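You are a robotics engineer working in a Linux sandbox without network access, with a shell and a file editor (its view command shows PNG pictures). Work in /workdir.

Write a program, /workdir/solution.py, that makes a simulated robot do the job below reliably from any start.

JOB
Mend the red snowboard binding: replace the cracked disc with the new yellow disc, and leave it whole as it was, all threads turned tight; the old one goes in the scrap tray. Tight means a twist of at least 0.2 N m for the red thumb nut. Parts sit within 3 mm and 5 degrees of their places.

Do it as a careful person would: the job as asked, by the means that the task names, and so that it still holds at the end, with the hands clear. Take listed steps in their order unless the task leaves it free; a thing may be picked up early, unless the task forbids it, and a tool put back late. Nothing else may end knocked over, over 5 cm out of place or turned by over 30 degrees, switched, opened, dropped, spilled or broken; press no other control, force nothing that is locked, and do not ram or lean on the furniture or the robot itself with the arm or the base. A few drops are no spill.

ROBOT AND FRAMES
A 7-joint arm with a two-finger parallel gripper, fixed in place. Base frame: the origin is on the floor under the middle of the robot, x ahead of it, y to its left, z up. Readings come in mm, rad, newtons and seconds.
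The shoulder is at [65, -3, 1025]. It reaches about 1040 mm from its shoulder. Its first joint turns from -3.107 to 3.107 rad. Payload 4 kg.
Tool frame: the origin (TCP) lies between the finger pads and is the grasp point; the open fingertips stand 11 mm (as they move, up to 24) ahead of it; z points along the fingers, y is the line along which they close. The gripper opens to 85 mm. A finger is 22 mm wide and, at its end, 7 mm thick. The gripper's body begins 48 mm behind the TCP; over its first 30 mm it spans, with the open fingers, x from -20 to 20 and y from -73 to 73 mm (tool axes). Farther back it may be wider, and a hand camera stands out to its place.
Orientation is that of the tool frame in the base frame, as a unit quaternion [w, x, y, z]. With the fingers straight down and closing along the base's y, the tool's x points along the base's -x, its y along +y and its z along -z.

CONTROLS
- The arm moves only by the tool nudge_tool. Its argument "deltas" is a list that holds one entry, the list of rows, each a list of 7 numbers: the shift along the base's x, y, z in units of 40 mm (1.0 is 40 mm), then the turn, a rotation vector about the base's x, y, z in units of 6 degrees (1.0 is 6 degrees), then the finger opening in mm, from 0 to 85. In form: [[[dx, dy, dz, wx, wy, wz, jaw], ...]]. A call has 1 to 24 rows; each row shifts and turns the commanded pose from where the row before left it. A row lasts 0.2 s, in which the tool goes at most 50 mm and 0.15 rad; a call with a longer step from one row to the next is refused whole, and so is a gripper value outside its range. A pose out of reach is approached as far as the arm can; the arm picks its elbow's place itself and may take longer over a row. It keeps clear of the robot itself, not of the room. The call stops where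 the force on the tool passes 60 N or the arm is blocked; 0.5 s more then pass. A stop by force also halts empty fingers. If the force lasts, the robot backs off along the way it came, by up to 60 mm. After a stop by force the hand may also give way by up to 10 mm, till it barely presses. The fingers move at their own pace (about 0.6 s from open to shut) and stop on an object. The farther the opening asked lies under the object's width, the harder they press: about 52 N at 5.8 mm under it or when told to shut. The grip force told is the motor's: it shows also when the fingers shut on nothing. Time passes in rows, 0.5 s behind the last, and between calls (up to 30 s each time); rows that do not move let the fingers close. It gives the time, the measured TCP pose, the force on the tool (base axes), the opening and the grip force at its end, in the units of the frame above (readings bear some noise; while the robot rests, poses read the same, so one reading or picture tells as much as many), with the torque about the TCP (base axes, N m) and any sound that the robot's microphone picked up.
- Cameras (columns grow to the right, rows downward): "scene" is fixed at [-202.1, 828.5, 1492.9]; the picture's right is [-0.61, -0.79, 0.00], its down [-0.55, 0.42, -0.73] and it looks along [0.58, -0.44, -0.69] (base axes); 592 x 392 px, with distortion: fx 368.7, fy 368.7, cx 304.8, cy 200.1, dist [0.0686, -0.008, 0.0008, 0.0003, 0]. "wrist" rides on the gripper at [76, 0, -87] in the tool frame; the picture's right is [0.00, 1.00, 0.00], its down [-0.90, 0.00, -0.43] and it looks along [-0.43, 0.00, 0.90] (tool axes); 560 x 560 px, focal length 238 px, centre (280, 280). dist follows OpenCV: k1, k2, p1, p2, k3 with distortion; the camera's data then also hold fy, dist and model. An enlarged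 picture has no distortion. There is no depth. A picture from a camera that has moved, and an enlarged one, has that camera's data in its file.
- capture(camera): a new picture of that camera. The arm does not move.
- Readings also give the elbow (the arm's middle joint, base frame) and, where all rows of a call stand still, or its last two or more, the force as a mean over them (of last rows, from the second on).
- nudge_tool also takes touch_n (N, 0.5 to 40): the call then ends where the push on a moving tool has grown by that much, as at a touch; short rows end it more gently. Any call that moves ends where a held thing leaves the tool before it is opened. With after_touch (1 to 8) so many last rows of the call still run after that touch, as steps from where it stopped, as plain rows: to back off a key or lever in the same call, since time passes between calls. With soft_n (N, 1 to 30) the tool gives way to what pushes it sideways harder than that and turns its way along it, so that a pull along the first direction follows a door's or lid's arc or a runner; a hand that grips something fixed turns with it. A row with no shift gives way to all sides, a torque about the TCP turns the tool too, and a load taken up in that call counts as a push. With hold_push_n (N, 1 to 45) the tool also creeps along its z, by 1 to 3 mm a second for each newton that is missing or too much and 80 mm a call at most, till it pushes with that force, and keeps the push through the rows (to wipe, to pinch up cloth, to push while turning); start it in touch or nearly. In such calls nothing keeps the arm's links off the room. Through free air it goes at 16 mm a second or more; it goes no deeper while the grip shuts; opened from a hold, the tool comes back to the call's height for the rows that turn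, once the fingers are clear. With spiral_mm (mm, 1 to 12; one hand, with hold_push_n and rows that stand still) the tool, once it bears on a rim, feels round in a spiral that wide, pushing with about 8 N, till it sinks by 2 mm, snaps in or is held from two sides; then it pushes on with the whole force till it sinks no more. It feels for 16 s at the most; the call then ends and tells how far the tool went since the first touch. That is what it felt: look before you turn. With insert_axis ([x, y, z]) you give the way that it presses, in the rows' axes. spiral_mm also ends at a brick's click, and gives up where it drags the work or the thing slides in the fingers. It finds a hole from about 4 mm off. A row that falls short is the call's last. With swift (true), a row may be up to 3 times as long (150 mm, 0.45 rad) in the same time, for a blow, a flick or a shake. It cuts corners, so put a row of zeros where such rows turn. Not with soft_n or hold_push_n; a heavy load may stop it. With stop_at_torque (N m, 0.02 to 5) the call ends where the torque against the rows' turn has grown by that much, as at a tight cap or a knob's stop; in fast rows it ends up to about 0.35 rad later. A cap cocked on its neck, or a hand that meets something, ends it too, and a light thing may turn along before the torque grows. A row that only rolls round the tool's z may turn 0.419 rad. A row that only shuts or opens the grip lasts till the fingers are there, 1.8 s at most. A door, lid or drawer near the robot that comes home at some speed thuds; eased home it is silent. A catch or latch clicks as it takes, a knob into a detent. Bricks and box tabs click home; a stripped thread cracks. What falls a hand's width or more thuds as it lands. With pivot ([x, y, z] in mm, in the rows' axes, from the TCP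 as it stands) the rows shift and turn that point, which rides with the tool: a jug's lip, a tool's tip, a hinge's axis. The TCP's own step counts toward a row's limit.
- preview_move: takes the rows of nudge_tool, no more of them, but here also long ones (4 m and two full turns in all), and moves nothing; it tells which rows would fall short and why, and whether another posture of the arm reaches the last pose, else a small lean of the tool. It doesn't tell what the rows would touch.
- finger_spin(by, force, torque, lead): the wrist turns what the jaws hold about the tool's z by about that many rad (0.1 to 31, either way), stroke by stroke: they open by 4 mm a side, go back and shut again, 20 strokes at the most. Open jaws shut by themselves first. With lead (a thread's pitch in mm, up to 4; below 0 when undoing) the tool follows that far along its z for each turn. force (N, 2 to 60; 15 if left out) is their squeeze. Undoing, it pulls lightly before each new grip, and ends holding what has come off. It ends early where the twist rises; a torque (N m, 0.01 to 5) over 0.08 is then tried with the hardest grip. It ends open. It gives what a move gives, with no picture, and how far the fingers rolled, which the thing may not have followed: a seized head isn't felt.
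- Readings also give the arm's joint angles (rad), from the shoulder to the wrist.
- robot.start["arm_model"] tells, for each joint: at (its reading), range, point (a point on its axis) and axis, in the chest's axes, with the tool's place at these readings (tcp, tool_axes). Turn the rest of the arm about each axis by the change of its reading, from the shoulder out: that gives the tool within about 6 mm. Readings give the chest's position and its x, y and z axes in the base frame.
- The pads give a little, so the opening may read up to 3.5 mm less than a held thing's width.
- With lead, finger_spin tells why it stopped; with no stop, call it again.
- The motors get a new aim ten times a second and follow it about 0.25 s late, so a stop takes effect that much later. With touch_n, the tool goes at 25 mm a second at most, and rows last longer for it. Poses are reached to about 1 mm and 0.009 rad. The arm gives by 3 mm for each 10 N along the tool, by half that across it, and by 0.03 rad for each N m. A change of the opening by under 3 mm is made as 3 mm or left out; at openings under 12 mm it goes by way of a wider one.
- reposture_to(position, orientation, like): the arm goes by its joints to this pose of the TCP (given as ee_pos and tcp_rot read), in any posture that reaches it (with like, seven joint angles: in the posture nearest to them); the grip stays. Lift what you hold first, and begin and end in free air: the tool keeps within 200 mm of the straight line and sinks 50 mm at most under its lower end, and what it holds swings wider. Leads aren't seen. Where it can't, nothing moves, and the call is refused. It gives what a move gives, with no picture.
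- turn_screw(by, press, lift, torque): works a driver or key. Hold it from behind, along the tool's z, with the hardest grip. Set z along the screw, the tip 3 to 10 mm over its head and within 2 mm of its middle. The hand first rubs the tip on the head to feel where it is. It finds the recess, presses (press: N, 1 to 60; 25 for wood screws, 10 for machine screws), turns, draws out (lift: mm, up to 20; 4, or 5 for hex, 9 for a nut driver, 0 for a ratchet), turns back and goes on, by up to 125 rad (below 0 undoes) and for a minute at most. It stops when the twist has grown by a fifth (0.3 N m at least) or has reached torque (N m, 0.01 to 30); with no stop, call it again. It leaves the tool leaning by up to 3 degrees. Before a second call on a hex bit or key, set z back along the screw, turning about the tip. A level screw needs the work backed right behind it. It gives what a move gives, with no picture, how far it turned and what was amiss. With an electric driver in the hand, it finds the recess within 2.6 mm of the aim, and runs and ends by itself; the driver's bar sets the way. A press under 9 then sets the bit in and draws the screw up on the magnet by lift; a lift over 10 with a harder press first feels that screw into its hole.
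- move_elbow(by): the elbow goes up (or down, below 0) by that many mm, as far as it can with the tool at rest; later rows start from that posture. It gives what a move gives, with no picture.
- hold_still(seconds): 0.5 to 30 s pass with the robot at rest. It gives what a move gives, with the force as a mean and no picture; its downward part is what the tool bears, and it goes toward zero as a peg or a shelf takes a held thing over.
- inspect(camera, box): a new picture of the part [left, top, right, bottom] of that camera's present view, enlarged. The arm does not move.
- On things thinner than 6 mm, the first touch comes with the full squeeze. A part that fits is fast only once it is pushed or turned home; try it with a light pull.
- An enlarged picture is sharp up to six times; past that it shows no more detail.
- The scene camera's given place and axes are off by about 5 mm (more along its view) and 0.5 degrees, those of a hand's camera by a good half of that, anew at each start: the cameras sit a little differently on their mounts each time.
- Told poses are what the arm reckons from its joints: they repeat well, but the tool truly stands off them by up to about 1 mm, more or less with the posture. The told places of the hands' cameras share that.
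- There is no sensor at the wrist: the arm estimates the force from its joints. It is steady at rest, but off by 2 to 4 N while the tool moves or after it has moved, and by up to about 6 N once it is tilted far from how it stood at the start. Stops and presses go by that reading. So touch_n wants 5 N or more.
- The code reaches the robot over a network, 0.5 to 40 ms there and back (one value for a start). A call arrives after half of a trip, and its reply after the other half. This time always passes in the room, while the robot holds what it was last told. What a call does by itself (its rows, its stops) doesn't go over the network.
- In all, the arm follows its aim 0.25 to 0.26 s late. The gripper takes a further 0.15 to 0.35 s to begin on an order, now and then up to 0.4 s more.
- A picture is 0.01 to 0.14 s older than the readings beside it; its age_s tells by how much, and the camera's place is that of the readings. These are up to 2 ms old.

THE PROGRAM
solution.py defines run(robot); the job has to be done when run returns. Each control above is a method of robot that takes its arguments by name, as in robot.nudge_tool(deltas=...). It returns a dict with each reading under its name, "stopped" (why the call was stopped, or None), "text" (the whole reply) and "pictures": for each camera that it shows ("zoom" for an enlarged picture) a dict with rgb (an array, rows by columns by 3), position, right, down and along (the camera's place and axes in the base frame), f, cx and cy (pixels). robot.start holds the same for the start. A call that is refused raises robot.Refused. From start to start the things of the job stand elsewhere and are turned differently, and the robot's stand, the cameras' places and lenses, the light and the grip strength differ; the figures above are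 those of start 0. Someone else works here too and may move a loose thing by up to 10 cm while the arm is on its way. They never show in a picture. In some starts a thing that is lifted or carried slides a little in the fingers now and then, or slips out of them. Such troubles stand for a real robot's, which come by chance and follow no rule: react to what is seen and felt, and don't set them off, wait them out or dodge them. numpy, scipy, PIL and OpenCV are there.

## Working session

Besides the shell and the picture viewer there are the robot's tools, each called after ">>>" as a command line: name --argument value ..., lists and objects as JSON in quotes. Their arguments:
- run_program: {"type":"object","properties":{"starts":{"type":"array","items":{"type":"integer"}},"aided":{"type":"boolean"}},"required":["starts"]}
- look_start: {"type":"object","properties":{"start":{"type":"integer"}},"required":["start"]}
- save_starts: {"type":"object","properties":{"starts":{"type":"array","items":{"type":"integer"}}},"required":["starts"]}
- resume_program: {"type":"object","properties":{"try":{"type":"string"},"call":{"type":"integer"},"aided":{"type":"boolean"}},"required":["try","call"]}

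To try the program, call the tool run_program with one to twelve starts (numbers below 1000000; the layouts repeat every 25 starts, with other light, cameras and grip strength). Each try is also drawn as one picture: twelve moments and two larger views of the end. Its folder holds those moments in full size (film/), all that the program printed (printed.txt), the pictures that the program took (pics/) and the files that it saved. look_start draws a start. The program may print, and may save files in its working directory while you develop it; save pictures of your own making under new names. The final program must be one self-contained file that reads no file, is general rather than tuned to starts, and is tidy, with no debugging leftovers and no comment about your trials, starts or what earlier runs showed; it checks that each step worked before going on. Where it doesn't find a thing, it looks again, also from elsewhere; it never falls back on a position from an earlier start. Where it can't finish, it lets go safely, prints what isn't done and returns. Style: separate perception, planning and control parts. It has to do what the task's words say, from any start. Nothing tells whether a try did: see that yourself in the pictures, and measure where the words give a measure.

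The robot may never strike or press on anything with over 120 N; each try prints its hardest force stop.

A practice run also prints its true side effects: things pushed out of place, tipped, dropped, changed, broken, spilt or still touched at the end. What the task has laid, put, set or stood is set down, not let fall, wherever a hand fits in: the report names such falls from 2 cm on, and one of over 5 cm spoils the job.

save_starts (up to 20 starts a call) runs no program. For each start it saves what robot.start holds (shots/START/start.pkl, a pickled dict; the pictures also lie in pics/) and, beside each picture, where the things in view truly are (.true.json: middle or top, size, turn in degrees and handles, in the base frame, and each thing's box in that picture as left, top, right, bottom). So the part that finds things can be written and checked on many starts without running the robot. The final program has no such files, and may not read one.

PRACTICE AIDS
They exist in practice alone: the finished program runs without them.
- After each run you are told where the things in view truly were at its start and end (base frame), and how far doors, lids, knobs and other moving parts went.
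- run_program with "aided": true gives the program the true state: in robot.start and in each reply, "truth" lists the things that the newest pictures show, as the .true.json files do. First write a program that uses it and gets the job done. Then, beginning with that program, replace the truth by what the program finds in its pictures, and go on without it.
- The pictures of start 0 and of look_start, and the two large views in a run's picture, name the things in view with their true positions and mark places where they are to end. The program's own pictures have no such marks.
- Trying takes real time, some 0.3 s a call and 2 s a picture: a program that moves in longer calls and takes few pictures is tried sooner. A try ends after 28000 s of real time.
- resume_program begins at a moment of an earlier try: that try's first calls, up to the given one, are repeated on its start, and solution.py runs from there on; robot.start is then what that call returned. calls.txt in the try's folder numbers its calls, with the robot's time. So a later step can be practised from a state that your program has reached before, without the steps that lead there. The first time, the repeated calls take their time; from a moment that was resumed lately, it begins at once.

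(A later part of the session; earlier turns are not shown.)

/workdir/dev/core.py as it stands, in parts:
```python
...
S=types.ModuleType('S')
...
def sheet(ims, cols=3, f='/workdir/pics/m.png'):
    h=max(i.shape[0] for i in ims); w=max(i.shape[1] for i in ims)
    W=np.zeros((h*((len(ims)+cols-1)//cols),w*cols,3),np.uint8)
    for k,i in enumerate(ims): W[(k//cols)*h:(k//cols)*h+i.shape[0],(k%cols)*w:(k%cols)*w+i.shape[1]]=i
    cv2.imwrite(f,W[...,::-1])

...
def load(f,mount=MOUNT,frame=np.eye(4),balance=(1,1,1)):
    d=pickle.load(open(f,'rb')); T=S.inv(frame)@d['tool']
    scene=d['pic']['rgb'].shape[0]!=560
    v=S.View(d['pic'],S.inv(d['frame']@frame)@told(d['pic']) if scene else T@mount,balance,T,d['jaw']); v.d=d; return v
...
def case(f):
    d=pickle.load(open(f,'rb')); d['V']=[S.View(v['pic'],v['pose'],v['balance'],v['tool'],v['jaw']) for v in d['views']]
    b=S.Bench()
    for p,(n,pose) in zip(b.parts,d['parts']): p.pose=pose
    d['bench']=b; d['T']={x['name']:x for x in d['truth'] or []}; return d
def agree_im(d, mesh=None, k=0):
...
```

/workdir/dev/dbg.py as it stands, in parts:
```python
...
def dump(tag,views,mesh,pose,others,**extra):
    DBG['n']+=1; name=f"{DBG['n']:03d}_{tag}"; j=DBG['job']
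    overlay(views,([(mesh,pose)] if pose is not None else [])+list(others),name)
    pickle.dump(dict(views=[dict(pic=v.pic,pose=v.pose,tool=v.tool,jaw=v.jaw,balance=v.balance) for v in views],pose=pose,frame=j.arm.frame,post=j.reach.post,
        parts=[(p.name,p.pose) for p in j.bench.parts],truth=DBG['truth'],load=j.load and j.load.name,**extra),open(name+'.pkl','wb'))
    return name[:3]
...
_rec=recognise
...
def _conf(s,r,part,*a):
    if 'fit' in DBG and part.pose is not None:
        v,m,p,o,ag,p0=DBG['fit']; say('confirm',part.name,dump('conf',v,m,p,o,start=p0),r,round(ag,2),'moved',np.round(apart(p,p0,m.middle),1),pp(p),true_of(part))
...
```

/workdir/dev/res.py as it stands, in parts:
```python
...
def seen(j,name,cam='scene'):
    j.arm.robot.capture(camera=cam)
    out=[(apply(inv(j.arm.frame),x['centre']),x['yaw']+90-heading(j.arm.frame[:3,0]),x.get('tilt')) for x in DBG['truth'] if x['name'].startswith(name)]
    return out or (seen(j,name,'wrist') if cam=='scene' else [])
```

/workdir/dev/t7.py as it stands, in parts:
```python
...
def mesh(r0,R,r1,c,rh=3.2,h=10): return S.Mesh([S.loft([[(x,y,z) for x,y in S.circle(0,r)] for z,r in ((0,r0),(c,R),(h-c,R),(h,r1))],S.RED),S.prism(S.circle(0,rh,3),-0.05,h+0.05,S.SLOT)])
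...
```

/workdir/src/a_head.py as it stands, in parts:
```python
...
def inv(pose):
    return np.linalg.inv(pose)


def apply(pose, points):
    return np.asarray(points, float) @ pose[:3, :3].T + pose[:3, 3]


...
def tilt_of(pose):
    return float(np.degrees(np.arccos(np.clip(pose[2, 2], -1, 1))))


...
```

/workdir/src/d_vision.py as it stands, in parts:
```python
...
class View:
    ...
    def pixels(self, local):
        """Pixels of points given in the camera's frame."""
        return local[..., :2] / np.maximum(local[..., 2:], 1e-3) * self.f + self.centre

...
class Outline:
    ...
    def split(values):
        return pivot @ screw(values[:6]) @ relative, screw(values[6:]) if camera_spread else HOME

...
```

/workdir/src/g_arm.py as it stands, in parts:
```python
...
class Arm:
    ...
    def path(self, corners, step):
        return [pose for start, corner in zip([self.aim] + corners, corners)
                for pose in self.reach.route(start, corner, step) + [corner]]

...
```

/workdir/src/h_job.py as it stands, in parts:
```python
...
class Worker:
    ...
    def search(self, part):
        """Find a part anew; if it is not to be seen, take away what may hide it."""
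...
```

View /workdir/pics/m.png

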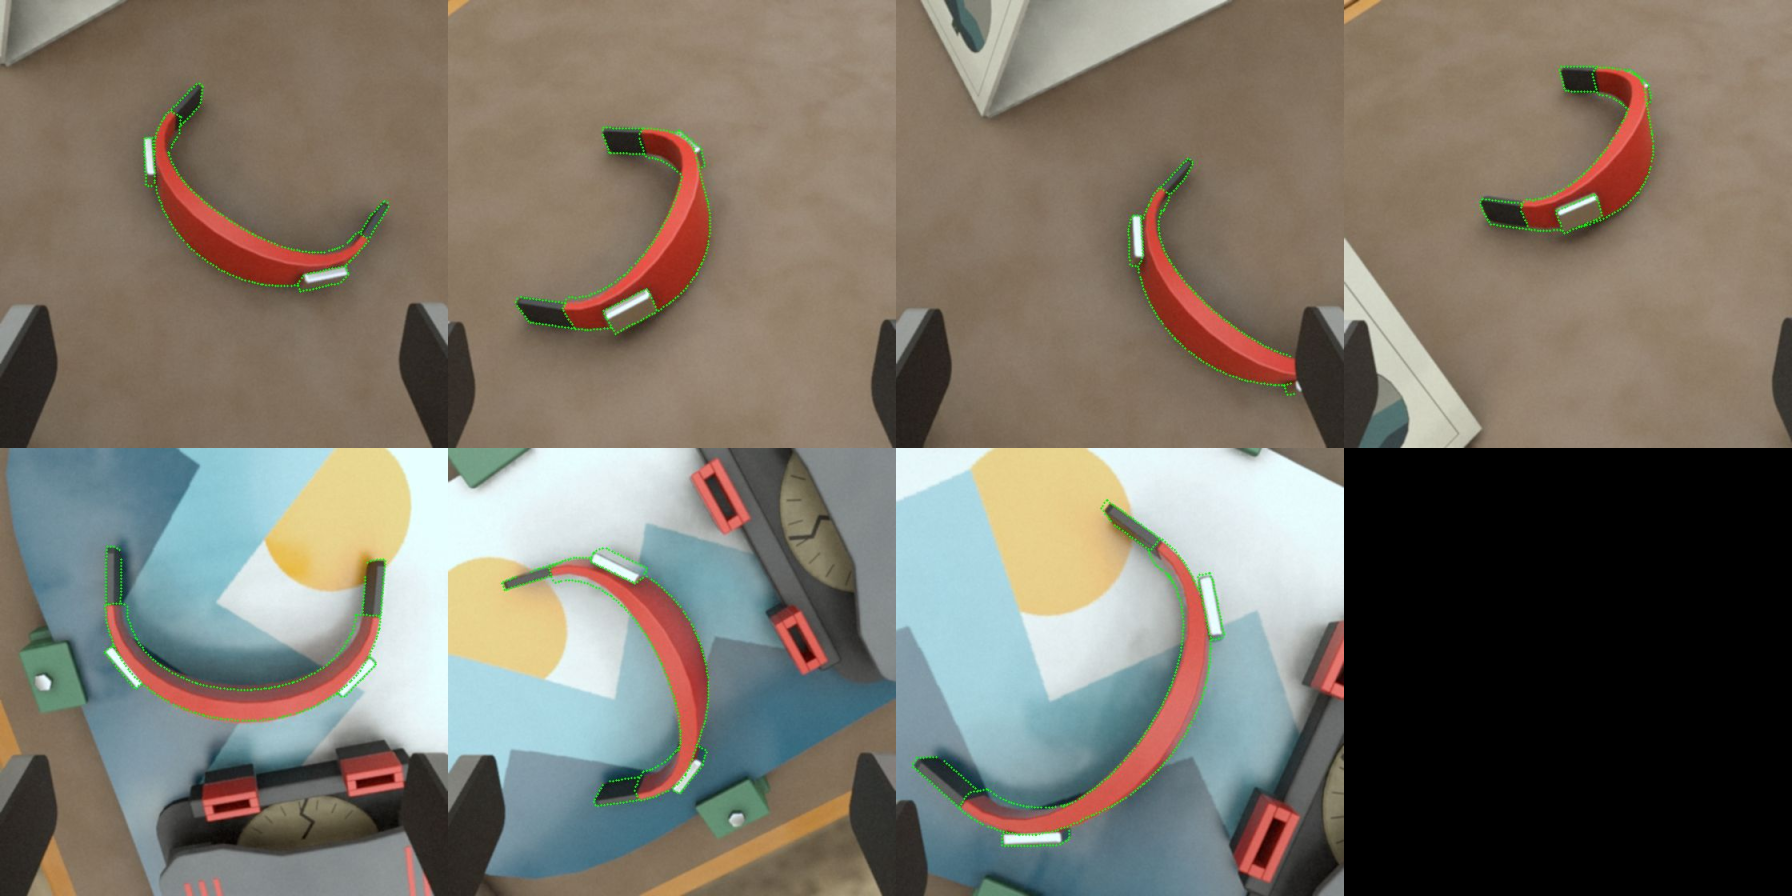

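```bash
cd /workdir/dev; cat > t32.py <<'E'
from core import *
ims=[]
for k,vi in ((84,0),(84,1),(23,0),(23,1),(91,0),(91,1)):
    d=case(glob.glob(f'/workdir/runs/038_start223/{k:03d}_*.pkl')[0]); d['bench'].strap.pose=d['pose']
    im=agree_im(d,'strap',vi); v=d['V'][vi]
    px=v.pixels(S.apply(S.inv(v.pose)@d['pose'],d['bench'].strap.mesh.points)); c=((px.min(0)+px.max(0))/2).astype(int); c=np.clip(c,200,360)
    ims.append(cv2.resize(im[c[1]-200:c[1]+200,c[0]-200:c[0]+200],None,fx=1.6,fy=1.6,interpolation=cv2.INTER_CUBIC))
sheet(ims)
E
python3 t32.py; cat ../src/d_vision.py
```

```text
# ================================================================ perception: pictures and model fits

HUES = {RED: 3, YELLOW: 4, BEIGE: 5, PALE: 6}


def hue_scores(rgb):
    """How red, yellow, beige and pale each pixel is, from 0 to 1."""
    r, g, b = np.moveaxis(rgb, -1, 0)
    red = (r - g - np.abs(g - b)) / (r + 25)
    yellow = (g - b - 0.6 * np.abs(r - g)) / (np.maximum(r, g) + 25)
    beige = np.minimum(yellow * 2.2, (0.42 - yellow) * 4)
    light = np.maximum(np.maximum(r, g), b)
    pale = np.minimum((np.minimum(np.minimum(r, g), b) / (light + 1) - 0.74) / 0.1, (light - 100) / 40)
    return np.clip(np.dstack([red / 0.45, (yellow - 0.1) / 0.25, beige / 0.35, pale]), 0, 1)


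class View:
    """A picture with its pinhole camera; `tool` and `jaw` tell where the hand stood in it."""

    def __init__(self, picture, pose, balance=(1, 1, 1), tool=None, jaw=None):
        self.pose, self.tool, self.jaw = pose, tool, jaw
        self.f = float(picture["f"])
        self.centre = np.array([picture["cx"], picture["cy"]], float) - 0.5
        rgb = np.asarray(picture["rgb"])[..., :3]
        if picture.get("dist") is not None:
            lens = np.array([[self.f, 0, self.centre[0]], [0, picture.get("fy", self.f), self.centre[1]], [0, 0, 1]])
            plain = lens.copy()
            plain[1, 1] = self.f
            rgb = cv2.undistort(rgb, lens, np.array(picture["dist"], float), None, plain)
        rgb = cv2.GaussianBlur(rgb.astype(np.float32), (0, 0), 0.6) * np.float32(balance)
        self.image = np.dstack([rgb, hue_scores(rgb)]).astype(np.float32)
        self.size = np.array(rgb.shape[1::-1])

    def hue(self, material):
        return self.image[..., HUES[material]]

    def pixels(self, local):
        """Pixels of points given in the camera's frame."""
        return local[..., :2] / np.maximum(local[..., 2:], 1e-3) * self.f + self.centre

    def project(self, points):
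        return self.pixels(apply(inv(self.pose), points))

    def rays(self, pixels):
        flat = (np.asarray(pixels, float) - self.centre) / self.f
        return np.concatenate([flat, np.ones(flat.shape[:-1] + (1,))], -1)

    def on_level(self, pixels, z):
        """Where the pixels' rays meet the level z."""
        rays = self.rays(pixels) @ self.pose[:3, :3].T
        return self.pose[:3, 3] + rays * (z - self.pose[2, 3]) / np.minimum(rays[..., 2:], -1e-3)

    def scale(self, point):
        """Pixels per mm at that point."""
        return self.f / max(apply(inv(self.pose), point)[2], 20)

    def holds(self, pixels, margin=0):
        return np.all((pixels >= margin) & (pixels <= self.size - 1 - margin), axis=-1)

    def sample(self, pixels):
        """Colour and hue scores at an array (n, m, 2) of pixel places."""
        where = np.asarray(pixels, np.float32)
        return np.dstack([cv2.remap(part, where, None, cv2.INTER_LINEAR, borderMode=cv2.BORDER_REPLICATE)
                          for part in (self.image[..., :3], self.image[..., 3:])])

    def hand(self):
        return [] if self.tool is None else [(hand_mesh(round(self.jaw), 1), self.tool)]


class Cover:
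    """Tells which surface of a set of placed meshes a camera's rays meet first."""

    def __init__(self, view, bodies):
        corners, materials = [np.zeros((0, 3, 3))], [np.zeros(0, int)]
        for mesh, pose in bodies:
            triangles = apply(inv(view.pose) @ pose, mesh.points)[mesh.faces]
            facing = np.linalg.det(triangles) < -1e-6
            corners.append(triangles[facing])
            materials.append(mesh.materials[facing])
        corners = np.concatenate(corners)
        self.view = view
        self.materials = np.append(np.concatenate(materials), OPEN_AIR)
        self.walls = np.cross(corners, np.roll(corners, -1, axis=1)).astype(np.float32)
        self.volumes = np.linalg.det(corners).astype(np.float32)

    def first(self, pixels):
        """Depth and material of the nearest surface at each pixel."""
        rays = self.view.rays(pixels).astype(np.float32)
        a, b, c = (rays @ self.walls[:, k].T for k in range(3))
        depth = np.full((len(rays), len(self.materials)), 1e6, np.float32)
        depth[:, -1] = 1e5
        row, face = np.nonzero((a <= 0) & (b <= 0) & (c <= 0))
        depth[row, face] = self.volumes[face] / np.minimum(a[row, face] + b[row, face] + c[row, face], -1e-6)
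        nearest = depth.argmin(1)
        return depth[np.arange(len(rays)), nearest], self.materials[nearest]

    def chart(self, grid):
        """The material seen at each point of a grid of pixels."""
        parts = np.array_split(grid.reshape(-1, 2), grid.size // 8000 + 1)
        return np.concatenate([self.first(part)[1] for part in parts]).reshape(grid.shape[:2])


class Outline:
    """Points on the visible contours of one placed mesh, and the picture's edges next to them."""

    def __init__(self, view, mesh, pose, cover, spacing=4.0):
        local = apply(inv(view.pose) @ pose, mesh.points)
        facing = np.linalg.det(local[mesh.faces]) < 0
        pair = facing[mesh.edge_faces]
        chosen = (pair[:, 0] != pair[:, 1]) & (local[mesh.edges, 2].min(1) > 15)
        edges = mesh.edges[chosen]
        faces = np.where(pair[chosen, 0], mesh.edge_faces[chosen, 0], mesh.edge_faces[chosen, 1])
        flat = view.pixels(local)
        along = flat[edges[:, 1]] - flat[edges[:, 0]]
        normals = unit(along[:, ::-1] * (1, -1))
        inward = flat[mesh.faces[faces]].mean(1) - flat[edges[:, 0]]
        normals *= np.where((normals * inward).sum(1) > 0, -1, 1)[:, None]
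        ends = np.concatenate([[0], np.cumsum(np.minimum(np.linalg.norm(along, axis=1), 600))])
        marks = np.arange(spacing / 2, ends[-1], max(spacing, ends[-1] / 900))
        which = np.searchsorted(ends, marks) - 1
        share = ((marks - ends[which]) / np.diff(ends)[which])[:, None]
        seen = local[edges[which, 0]] * (1 - share) + local[edges[which, 1]] * share
        pixels, normals = view.pixels(seen), normals[which]
        outside = cover.first(pixels + 2.5 * normals)
        keep = (view.holds(pixels, 4) & (cover.first(pixels)[0] > seen[:, 2] - 0.7)
                & (outside[1] != HAND) & (outside[1] != mesh.materials[faces[which]])
                & ((outside[0] > seen[:, 2] - 8) | (outside[1] == OPEN_AIR)))
        self.view, self.ends, self.share = view, edges[which][keep], share[keep]
        self.points = mesh.points[self.ends[:, 0]] * (1 - self.share) + mesh.points[self.ends[:, 1]] * self.share
        self.pixels, self.normals = pixels[keep], normals[keep]
        self.inside, self.outside = mesh.materials[faces[which]][keep], outside[1][keep]
        self.hued = np.isin(self.inside, list(HUES)) | np.isin(self.outside, list(HUES))
        self.hued &= ~np.isin(self.inside, (SLOT, METAL)) & (self.outside != METAL)
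        self.found = np.zeros(len(self.points), bool)
        self.targets = self.pixels

    def search(self, reach):
        """Find each point's edge within `reach` pixels: by hue where a side has one, else by contrast."""
        if not len(self.points):
            return self
        step = 0.5 if reach <= 8 else 1.0
        gap = 2
        offsets = np.arange(-round(reach / step) - 3 * gap, round(reach / step) + 3 * gap + 1) * step
        line = self.pixels[:, None] + self.normals[:, None] * offsets[:, None]
        across = self.normals[:, None, ::-1] * (1, -1)
        profile = sum(self.view.sample(line + k * across) for k in (-1.2, 0, 1.2)) / 3
        contrast = np.linalg.norm(profile[:, gap:-3 * gap, :3] - profile[:, 3 * gap:-gap, :3], axis=2)
        drop = profile[:, :-4 * gap] - profile[:, 4 * gap:]
        offsets = offsets[2 * gap:-2 * gap]
        strength = contrast / (25 + 0.3 * profile[:, 2 * gap:-2 * gap, :3].max(2))
        for side, sign in ((self.outside, -1), (self.inside, 1)):
            for material, channel in HUES.items():
                rows = self.hued & (side == material)
                strength[rows] = sign * drop[rows, :, channel]
        rows = np.arange(len(strength))
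        best = (strength * np.exp(-0.5 * (offsets / reach) ** 2)).argmax(1)
        near = np.abs(offsets - offsets[best, None]) <= 1.6
        peak = np.where(near, contrast, 0).argmax(1)
        inner = np.clip(peak, 1, len(offsets) - 2)
        before, top, after = (contrast[rows, inner + k] for k in (-1, 0, 1))
        fraction = np.clip(0.5 * (after - before) / np.maximum(2 * top - before - after, 1e-3), -1, 1)
        self.targets = self.pixels + self.normals * (offsets[inner] + fraction * step)[:, None]
        self.found = (strength[rows, best] > 0.2) & (peak == inner) & (self.hued | (reach <= 4))
        return self

    def misses(self, in_camera):
        """Pixel distances to the found edges if the mesh has this pose in the camera's frame."""
        return ((self.view.pixels(apply(in_camera, self.points)) - self.targets) * self.normals).sum(1)


def solve(residuals, values, spread, scale, rounds=3):
    """Robust Gauss-Newton; `spread` is how far each unknown is expected to lie from zero."""
    values, prior = np.array(values, float), np.diag(1 / np.square(spread))
    for _ in range(rounds):
        now = residuals(values)
        slopes = np.stack([(residuals(values + 0.01 * axis) - now) / 0.01 for axis in np.eye(len(values))], 1)
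        weights = 1 / (1 + (now / scale) ** 2) / max(scale, 1.5) ** 2
        values -= np.linalg.solve(slopes.T @ (slopes * weights[:, None]) + prior,
                                  slopes.T @ (weights * now) + prior @ values)
    return values


def fit(views, mesh, pose, others, spread, reach, pivot=None, camera_spread=None):
    """Move a mesh from `pose` until its outlines lie on the pictures' edges, up to `reach` mm away.

    `spread` tells how far it may shift and turn in the frame `pivot`; with `camera_spread` the
    views' camera is moved on its mount as well.  Gives the pose, the share of the outline that
    agrees, and the camera's correction.
    """
    pivot = shift(*apply(pose, mesh.middle)) if pivot is None else pivot
    relative, cameras = inv(pivot) @ pose, [view.pose for view in views]
    spread = np.concatenate([spread, camera_spread or []])
    values = np.zeros(len(spread))

    def split(values):
        return pivot @ screw(values[:6]) @ relative, screw(values[6:]) if camera_spread else HOME

    def misses(values):
        pose, mount = split(values)
        return np.concatenate([outline.misses(inv(camera @ mount) @ pose)[outline.found]
                               for outline, camera in zip(outlines, cameras)])

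    reaches = [reach * 0.6 ** step for step in range(12) if reach * 0.6 ** step > 1] + [1, 1]
    for reach in reaches:
        outlines, widths = [], []
        for view in views:
            widths.append(max(3.0, reach * view.scale(pivot[:3, 3])))
            cover = Cover(view, [(mesh, pose)] + others + view.hand())
            outlines.append(Outline(view, mesh, pose, cover).search(widths[-1]))
        if sum(outline.found.sum() for outline in outlines) < 12:
            return pose, 0.0, HOME
        values = solve(misses, values, spread, max(widths) / 4)
        pose, mount = split(values)
        for view, camera in zip(views, cameras):
            view.pose = camera @ mount
    agrees = [(outline.found & (np.abs(outline.misses(inv(view.pose) @ pose)) < width / 2))[outline.hued]
              for outline, view, width in zip(outlines, views, widths)]
    agrees = np.concatenate(agrees)
    return pose, float(agrees.sum() / (len(agrees) + 5)), mount


def pixel_grid(middle, pitch, count):
    steps = np.arange(-count, count + 1) * pitch
    return np.stack(np.meshgrid(middle[0] + steps, middle[1] + steps), -1)


def grown(mask, radius):
    disc = cv2.getStructuringElement(cv2.MORPH_ELLIPSE, (2 * radius + 1,) * 2)
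    return cv2.dilate(mask.astype(np.uint8), disc).astype(np.float32)


def unexplained(view, material, others, grid, pitch):
    """On a grid of pixels: the hue that neither known things nor the hand account for, and where one can tell."""
    chart = Cover(view, others + view.hand()).chart(grid)
    known = np.isin(chart, (material, HAND, SUN, DECK if material == PALE else SUN))
    clear = (1 - grown(known, 1)) * view.holds(grid)
    hue = cv2.GaussianBlur(view.hue(material), (0, 0), max(pitch / 2.5, 0.3))
    return cv2.remap(hue, grid.astype(np.float32), None, cv2.INTER_LINEAR) * clear, clear


def spots(view, mesh, material, others, level, allowed, count=6):
    """Points at about that level where the view shows most of the hue unexplained."""
    pitch = 3
    grid = pixel_grid(view.size / 2, pitch, view.size.max() // (2 * pitch))
    hue = unexplained(view, material, others, grid, pitch)[0]
    points = view.on_level(grid, level)
    hue = np.where(allowed(points) & (hue > 0.45), hue, 0)
    found = []
    for _ in range(count):
        row, column = np.unravel_index(cv2.GaussianBlur(hue, (0, 0), 3).argmax(), hue.shape)
        near = np.linalg.norm(points - points[row, column], axis=2) < 1.4 * mesh.radius
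        if hue[near].sum() < 2:
            break
        found.append(np.average(points[near], axis=0, weights=hue[near]))
        hue[near] = 0
    return found


def first_met(view, bodies, point):
    """The point, or a place just over whatever known thing hides it from the camera."""
    depth = Cover(view, bodies).first(view.project([point]))[0][0]
    local = apply(inv(view.pose), point)
    return apply(view.pose, local * min(1, (depth - 5) / local[2]))


class Matcher:
    """Slides the picture of a mesh over the hue that one view shows round a point."""

    def __init__(self, view, mesh, material, others, point):
        self.view, self.mesh, self.material, self.point = view, mesh, material, point
        self.pitch = max(1.25 * mesh.radius * view.scale(point) / 36, 0.7)
        self.count = int(1.25 * mesh.radius * view.scale(point) / self.pitch) + 4
        self.grid = pixel_grid(view.project(point), self.pitch, 2 * self.count)
        self.hue, self.clear = unexplained(view, material, others, self.grid, self.pitch)

    def best(self, turn):
        """For the mesh turned this way: the best likeness, 0 to 1, and the ray on which its middle then lies."""
        inner = slice(self.count, -self.count)
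        pose = shift(*self.point) @ turn @ shift(*-self.mesh.middle)
        chart = Cover(self.view, [(self.mesh, pose)]).chart(self.grid[inner, inner])
        shape = cv2.GaussianBlur((chart == self.material).astype(np.float32), (0, 0), 0.6)
        shared, shown, round_it = (cv2.matchTemplate(image, template, cv2.TM_CCORR) for image, template in (
            (self.hue, shape), (self.clear, shape), (self.hue, grown(chart != OPEN_AIR, 4))))
        likeness = 2 * shared / (0.75 * shown + 0.25 * shape.sum() + round_it + 3)
        row, column = np.unravel_index(likeness.argmax(), likeness.shape)
        ray = self.view.pose[:3, :3] @ self.view.rays(self.grid[row + self.count, column + self.count])
        return float(likeness[row, column]), unit(ray)


def guesses(views, mesh, material, others, point, turns, level=None):
    """Poses near a point for each of the turns, the likeliest first; `level` is the height of the mesh's middle."""
    matchers = [Matcher(view, mesh, material, others, point) for view in views]
    found = []
    for turn in turns:
        scores, rays = zip(*(matcher.best(turn) for matcher in matchers))
        across = [np.eye(3) - np.outer(ray, ray) for ray in rays]
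        upright = np.diag([0, 0, 1e-3 if level is None else 1e3])
        pull = sum(plane @ view.pose[:3, 3] for plane, view in zip(across, views))
        middle = np.linalg.solve(sum(across) + upright, pull + upright @ (0, 0, point[2] if level is None else level))
        found.append((float(np.mean(scores)), shift(*middle) @ turn @ shift(*-mesh.middle)))
    return sorted(found, key=lambda guess: -guess[0])
```

View /workdir/pics/m.png

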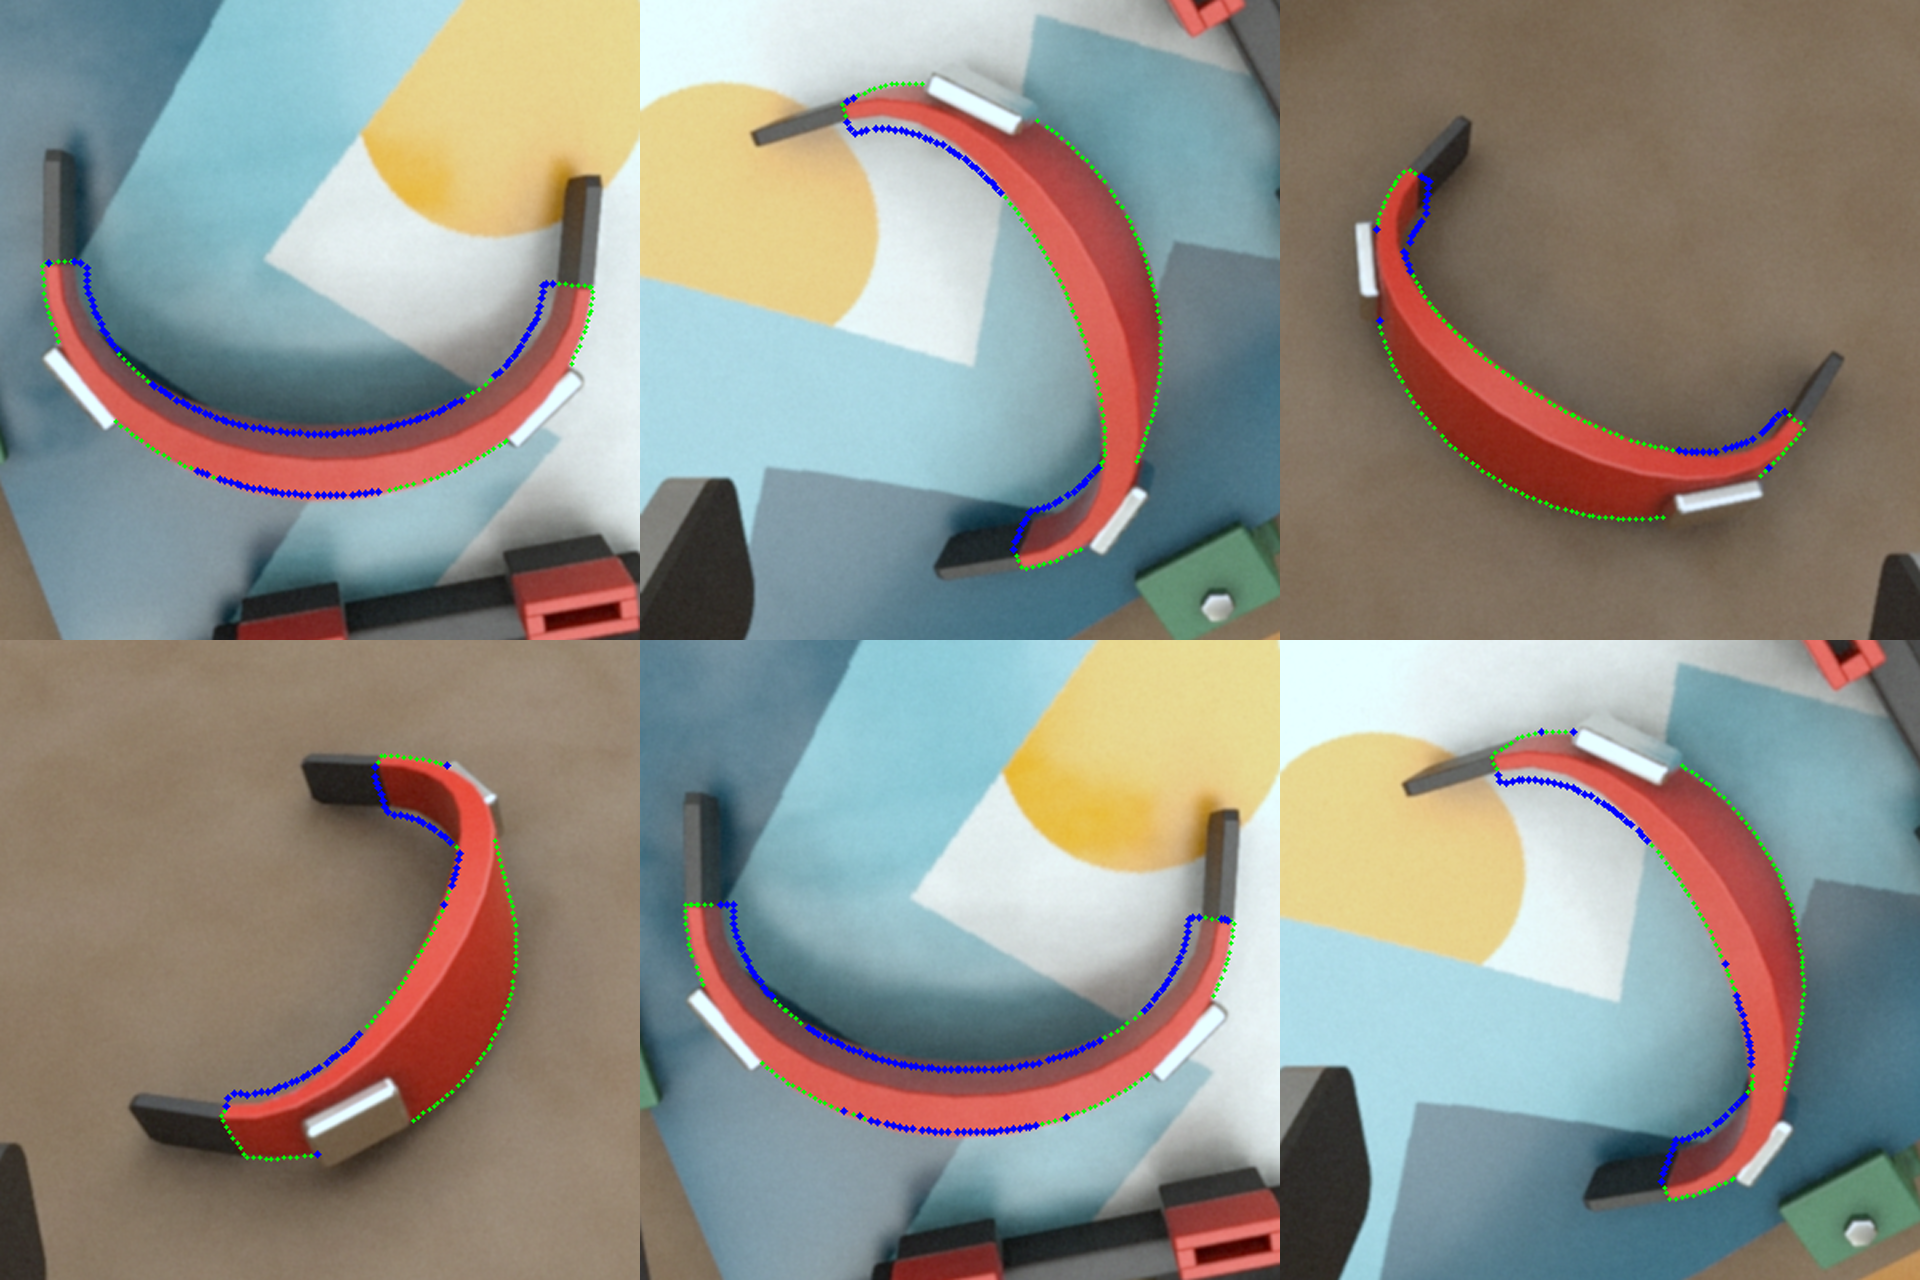

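```bash
cd /workdir/dev; grep -l -E 'search strap' ../runs/0[23]*/log.txt; cat fitshape.py | head -80
```

```text
../runs/021_start0/log.txt
../runs/021_start1/log.txt
../runs/021_start10/log.txt
../runs/021_start2/log.txt
../runs/021_start6/log.txt
../runs/021_start7/log.txt
../runs/022_start1/log.txt
../runs/022_start11/log.txt
../runs/022_start2/log.txt
../runs/022_start6/log.txt
../runs/022_start7/log.txt
../runs/022_start8/log.txt
../runs/023_start5/log.txt
../runs/026_start79/log.txt
../runs/035_start114/log.txt
../runs/035_start22/log.txt
../runs/038_start223/log.txt
from core import *
import meas, shapes, json, os
I=np.eye(4)
def mkview(f,jaw=85):
    d=meas.view(f); P=np.eye(4); P[:3,:3]=d['C']; P[:3,3]=d['c']-[0,0,772]
    T=np.eye(4); T[:3,:3]=meas.B.T@meas.qR(d['q']); T[:3,3]=meas.B.T@(d['ee']-meas.O)-[0,0,772]
    return S.View(d['pic'],P,tool=T,jaw=jaw)
# poses: name -> (initial, free axes)
POSES=dict(home=(I,[]),sp=(S.shift(85.3,-160,-18),[0,1,5]),hp=(S.shift(-152.7,-160,-35.3),[0,1,2,5]),fp=(S.shift(0,135.6,-5),[0,1,5]),
  n0=(S.shift(25,0,16.5),[]),n1=(S.shift(-25,0,16.5),[]),yel=(S.shift(193,170,-32.5)@S.rot_z(105),[0,1,5]),held=(S.shift(0,0,76),[0,1,2,3,4,5]))
whole=[('base','home'),('old','home'),('nut','n0'),('nut','n1')]
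SC=[]
for k in range(14): SC.append((f'runs/004_start0/v{k}z.pkl',whole+[('footbed','home'),('highback','home'),('strap','home')],85))
for k in range(4): SC.append((f'runs/007_start0/strap{k}.pkl',[('strap','sp'),('highback','home'),('base','home'),('footbed','home')],85))
for k in range(5): SC.append((f'runs/007_start0/hb{k}.pkl',whole+[('footbed','home'),('highback','home'),('strap','sp')],85))
for k in range(4): SC.append((f'runs/007_start0/hp{k}.pkl',[('highback','hp'),('strap','sp')],85))
for k in range(4): SC.append((f'runs/007_start0/fb{k}.pkl',whole+[('footbed','home'),('highback','hp'),('strap','sp')],85))
for k in range(5): SC.append((f'runs/007_start0/nut{k}.pkl',whole+[('footbed','fp'),('highback','hp'),('strap','sp')],85))
for k in range(2): SC.append((f'runs/010_start0/yel{k}.pkl',[('new','yel')],85))
SC.append(('runs/010_start0/d2z.pkl',[('old','held')],30))
V=[mkview(f,j) for f,b,j in SC]; V0=[v.pose.copy() for v in V]
st=pickle.load(open('dev/shape.pkl','rb')) if os.path.exists('dev/shape.pkl') else dict(p={k:np.array(v,float) for k,v in shapes.PAR.items()},pose={k:np.zeros(6) for k in POSES},view=np.zeros((len(V),6)))
def tw(x): return S.shift(*x[:3])@S.spin(x[3:])
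def P(n,x=None): return POSES[n][0]@tw(st['pose'][n] if x is None else x)
def meshes(p): return {k:S.Mesh(v) for k,v in shapes.build(S,p).items()}
def pts(p): return {k:np.vstack([s[0] for s in v]) for k,v in shapes.build(S,p).items()}
def setviews():
    for k,v in enumerate(V): v.pose=V0[k]@tw(st['view'][k])
setviews()
def step(reach,scale,views=True):
    M=meshes(st['p']); obs=[]
    for k,(f,b,j) in enumerate(SC):
        cov=S.Cover(V[k],[(M[m],P(n)) for m,n in b])
        for m,n in b:
            o=S.Outline(V[k],M[m],P(n),cov).search(reach)
            if o.found.any(): obs.append((k,m,n,o))
    def r1(ob,PT,vp=None,pp=None):
        k,m,n,o=ob; X=PT[m][o.ends[:,0]]*(1-o.share)+PT[m][o.ends[:,1]]*o.share
        T=S.inv(V[k].pose if vp is None else vp)@(P(n) if pp is None else pp)
        return ((V[k].pixels(S.apply(T,X))-o.targets)*o.normals).sum(1)[o.found]
    PT=pts(st['p']); R=[r1(ob,PT) for ob in obs]; r=np.concatenate(R); cols=[]; names=[]; prior=[]; cur=[]
    for key in st['p']:
        for i in range(len(st['p'][key])):
            q={a:b.copy() for a,b in st['p'].items()}; q[key][i]+=.01; Q=pts(q); ch={m for m in Q if abs(Q[m]-PT[m]).max()>0}
            cols.append(np.concatenate([(r1(ob,Q)-x)/.01 if ob[1] in ch else 0*x for ob,x in zip(obs,R)])); names.append(('p',key,i)); prior.append(1.5 if key[:2] in('hb','st','fb','pa','bu') else .4); cur.append(st['p'][key][i]-shapes.PAR[key][i])
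    for n in POSES:
        for i in POSES[n][1]:
            pp=P(n,st['pose'][n]+.01*np.eye(6)[i]); cols.append(np.concatenate([(r1(ob,PT,pp=pp)-x)/.01 if ob[2]==n else 0*x for ob,x in zip(obs,R)])); names.append(('pose',n,i)); prior.append(3); cur.append(st['pose'][n][i])
    for k in range(len(V)):
        for i in range(6):
            vp=V0[k]@tw(st['view'][k]+.01*np.eye(6)[i]); cols.append(np.concatenate([(r1(ob,PT,vp=vp)-x)/.01 if ob[0]==k else 0*x for ob,x in zip(obs,R)])); names.append(('view',k,i)); prior.append(.15 if i<3 else .03); cur.append(st['view'][k][i])
    J=np.stack(cols,1).astype(np.float32); w=1/(1+(r/scale)**2)/4; Pm=np.diag(1/np.array(prior)**2)
    d=-np.linalg.solve(J.T@(J*w[:,None].astype(np.float32))+Pm,J.T@(w*r)+Pm@np.array(cur))
    for (a,b,i),x in zip(names,d): st[a][b][i]+=x
    setviews()
    print(reach,len(r),'med',np.median(abs(r)).round(3),{m:np.median(abs(np.concatenate([x for ob,x in zip(obs,R) if ob[1]==m]))).round(2).item() for m in {ob[1] for ob in obs}})
def show(ks,scale=1,hand=False):
    M=meshes(st['p']); sheet([draw(V[k],[(M[m],P(n)) for m,n in SC[k][1]],scale,hand=hand) for k in ks],3 if scale==1 else 2)
if __name__=='__main__':
    for reach,scale in [(12,4),(10,3),(8,2),(6,2),(4,1.5),(4,1),(4,1),(3,.7),(3,.7)]: step(reach,scale)
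    pickle.dump(st,open('dev/shape.pkl','wb'))
    for k,v in st['p'].items(): print(k,v.round(1).tolist())
    print({k:v.round(1).tolist() for k,v in st['pose'].items()}, st['view'].mean(0), st['view'].std(0))
    show([13,3,25,17,32,38],hand=True)
```

```bash
cd /workdir/dev; cat > t33.py <<'E'
# refit of the strap's shape from saved cases (fallen and upright)
from core import *
import re,os
def cases():
    out=[]
    for lg in glob.glob('/workdir/runs/02[1-9]_start*/log.txt')+glob.glob('/workdir/runs/03[58]_start*/log.txt'):
        L=open(lg).read().split('\n'); d=os.path.dirname(lg); ins=False
        for l in L:
            if 'search strap' in l: ins=True
            m=re.search(r'recognise (\d+) .*\] (0\.\d+) ',l)
            if ins and m and float(m[2])>.55: out.append((f'{d}/{m[1]}_rec.pkl',float(m[2]),'rec'))
            if 'found' in l or 'EXC' in l: ins=False
            m=re.search(r'confirm strap (\d+) (True|False) (0\.\d+)',l)
            if m and float(m[3])>.4: out.append((f'{d}/{m[1]}_conf.pkl',float(m[3]),'conf'))
    return [c for c in out if os.path.exists(c[0])]
if __name__=='__main__':
    C=cases(); print(len(C)); keep=[]; seen=set(); up=0
    for f,a,k in sorted(C):
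        d=pickle.load(open(f,'rb')); t=S.tilt_of(d['pose']); key=(os.path.dirname(f),tuple(d['views'][0]['pose'][:3,3].round()))
        if key in seen: continue
        seen.add(key)
        if t<10:
            up+=1
            if up%9: continue
        keep.append(f); print(f[14:],a,round(t))
    pickle.dump(keep,open('/tmp/strapcases.pkl','wb'))
E
python3 t33.py
```

```text
259
021_start0/013_rec.pkl 0.9 16
021_start0/014_conf.pkl 0.97 16
021_start2/013_rec.pkl 0.83 52
021_start2/014_conf.pkl 0.61 52
021_start2/017_rec.pkl 0.81 52
021_start2/020_rec.pkl 0.82 52
021_start2/021_conf.pkl 0.71 52
021_start2/024_rec.pkl 0.82 52
021_start2/025_conf.pkl 0.69 52
021_start2/028_rec.pkl 0.83 52
021_start2/031_rec.pkl 0.85 52
021_start2/032_conf.pkl 0.57 52
021_start2/035_rec.pkl 0.83 52
021_start2/038_rec.pkl 0.83 52
021_start2/039_conf.pkl 0.56 52
021_start2/042_rec.pkl 0.85 52
021_start2/046_conf.pkl 0.56 52
021_start2/049_rec.pkl 0.82 52
021_start2/052_rec.pkl 0.79 52
021_start2/053_conf.pkl 0.53 52
021_start2/056_rec.pkl 0.82 52
021_start2/059_rec.pkl 0.8 52
021_start6/014_rec.pkl 0.61 0
021_start6/016_conf.pkl 0.93 16
022_start0/012_conf.pkl 0.93 0
022_start1/099_rec.pkl 0.86 175
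022_start1/100_conf.pkl 0.81 175
022_start1/103_conf.pkl 0.76 175
022_start1/104_conf.pkl 0.79 175
022_start1/107_conf.pkl 0.8 175
022_start1/108_conf.pkl 0.8 175
022_start1/111_conf.pkl 0.79 175
022_start1/112_conf.pkl 0.79 175
022_start1/115_conf.pkl 0.5 175
022_start1/116_conf.pkl 0.8 175
022_start1/117_conf.pkl 0.48 175
022_start1/121_conf.pkl 0.89 175
022_start1/124_conf.pkl 0.96 176
022_start1/125_conf.pkl 0.76 176
022_start1/128_conf.pkl 0.75 176
022_start1/129_conf.pkl 0.74 176
022_start11/095_rec.pkl 0.71 76
022_start3/013_conf.pkl 0.95 0
022_start6/089_rec.pkl 0.72 76
022_start7/012_conf.pkl 0.96 0
022_start7/082_rec.pkl 0.84 51
022_start7/083_conf.pkl 0.42 51
022_start7/086_rec.pkl 0.8 51
022_start7/089_rec.pkl 0.84 51
022_start7/090_conf.pkl 0.59 51
022_start7/093_rec.pkl 0.84 50
022_start7/096_rec.pkl 0.84 51
022_start7/097_conf.pkl 0.41 51
022_start7/100_rec.pkl 0.83 51
022_start8/086_rec.pkl 0.7 81
023_start1/096_conf.pkl 0.9 0
023_start5/111_conf.pkl 0.96 0
023_start81/013_conf.pkl 0.96 0
026_start0/012_conf.pkl 0.96 0
026_start105/012_conf.pkl 0.93 0
026_start111/012_conf.pkl 0.97 0
026_start54/060_conf.pkl 0.98 0
026_start81/065_conf.pkl 0.92 0
035_start10/071_conf.pkl 0.87 0
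035_start114/067_rec.pkl 0.7 76
035_start114/078_rec.pkl 0.86 94
035_start114/083_rec.pkl 0.72 76
035_start114/085_conf.pkl 0.77 76
035_start118/012_conf.pkl 0.96 0
035_start17/070_conf.pkl 0.89 0
035_start22/022_rec.pkl 0.77 77
035_start22/024_conf.pkl 0.69 77
035_start22/027_rec.pkl 0.77 77
038_start212/073_conf.pkl 0.92 0
038_start215/074_conf.pkl 0.92 0
038_start217/072_conf.pkl 0.96 0
038_start220/102_conf.pkl 0.97 0
038_start223/023_rec.pkl 0.68 77
038_start223/044_rec.pkl 0.75 76
038_start223/046_conf.pkl 0.43 77
038_start223/049_rec.pkl 0.69 77
038_start223/073_rec.pkl 0.76 76
038_start223/081_conf.pkl 0.55 76
038_start223/084_rec.pkl 0.58 77
038_start223/091_rec.pkl 0.56 77
```

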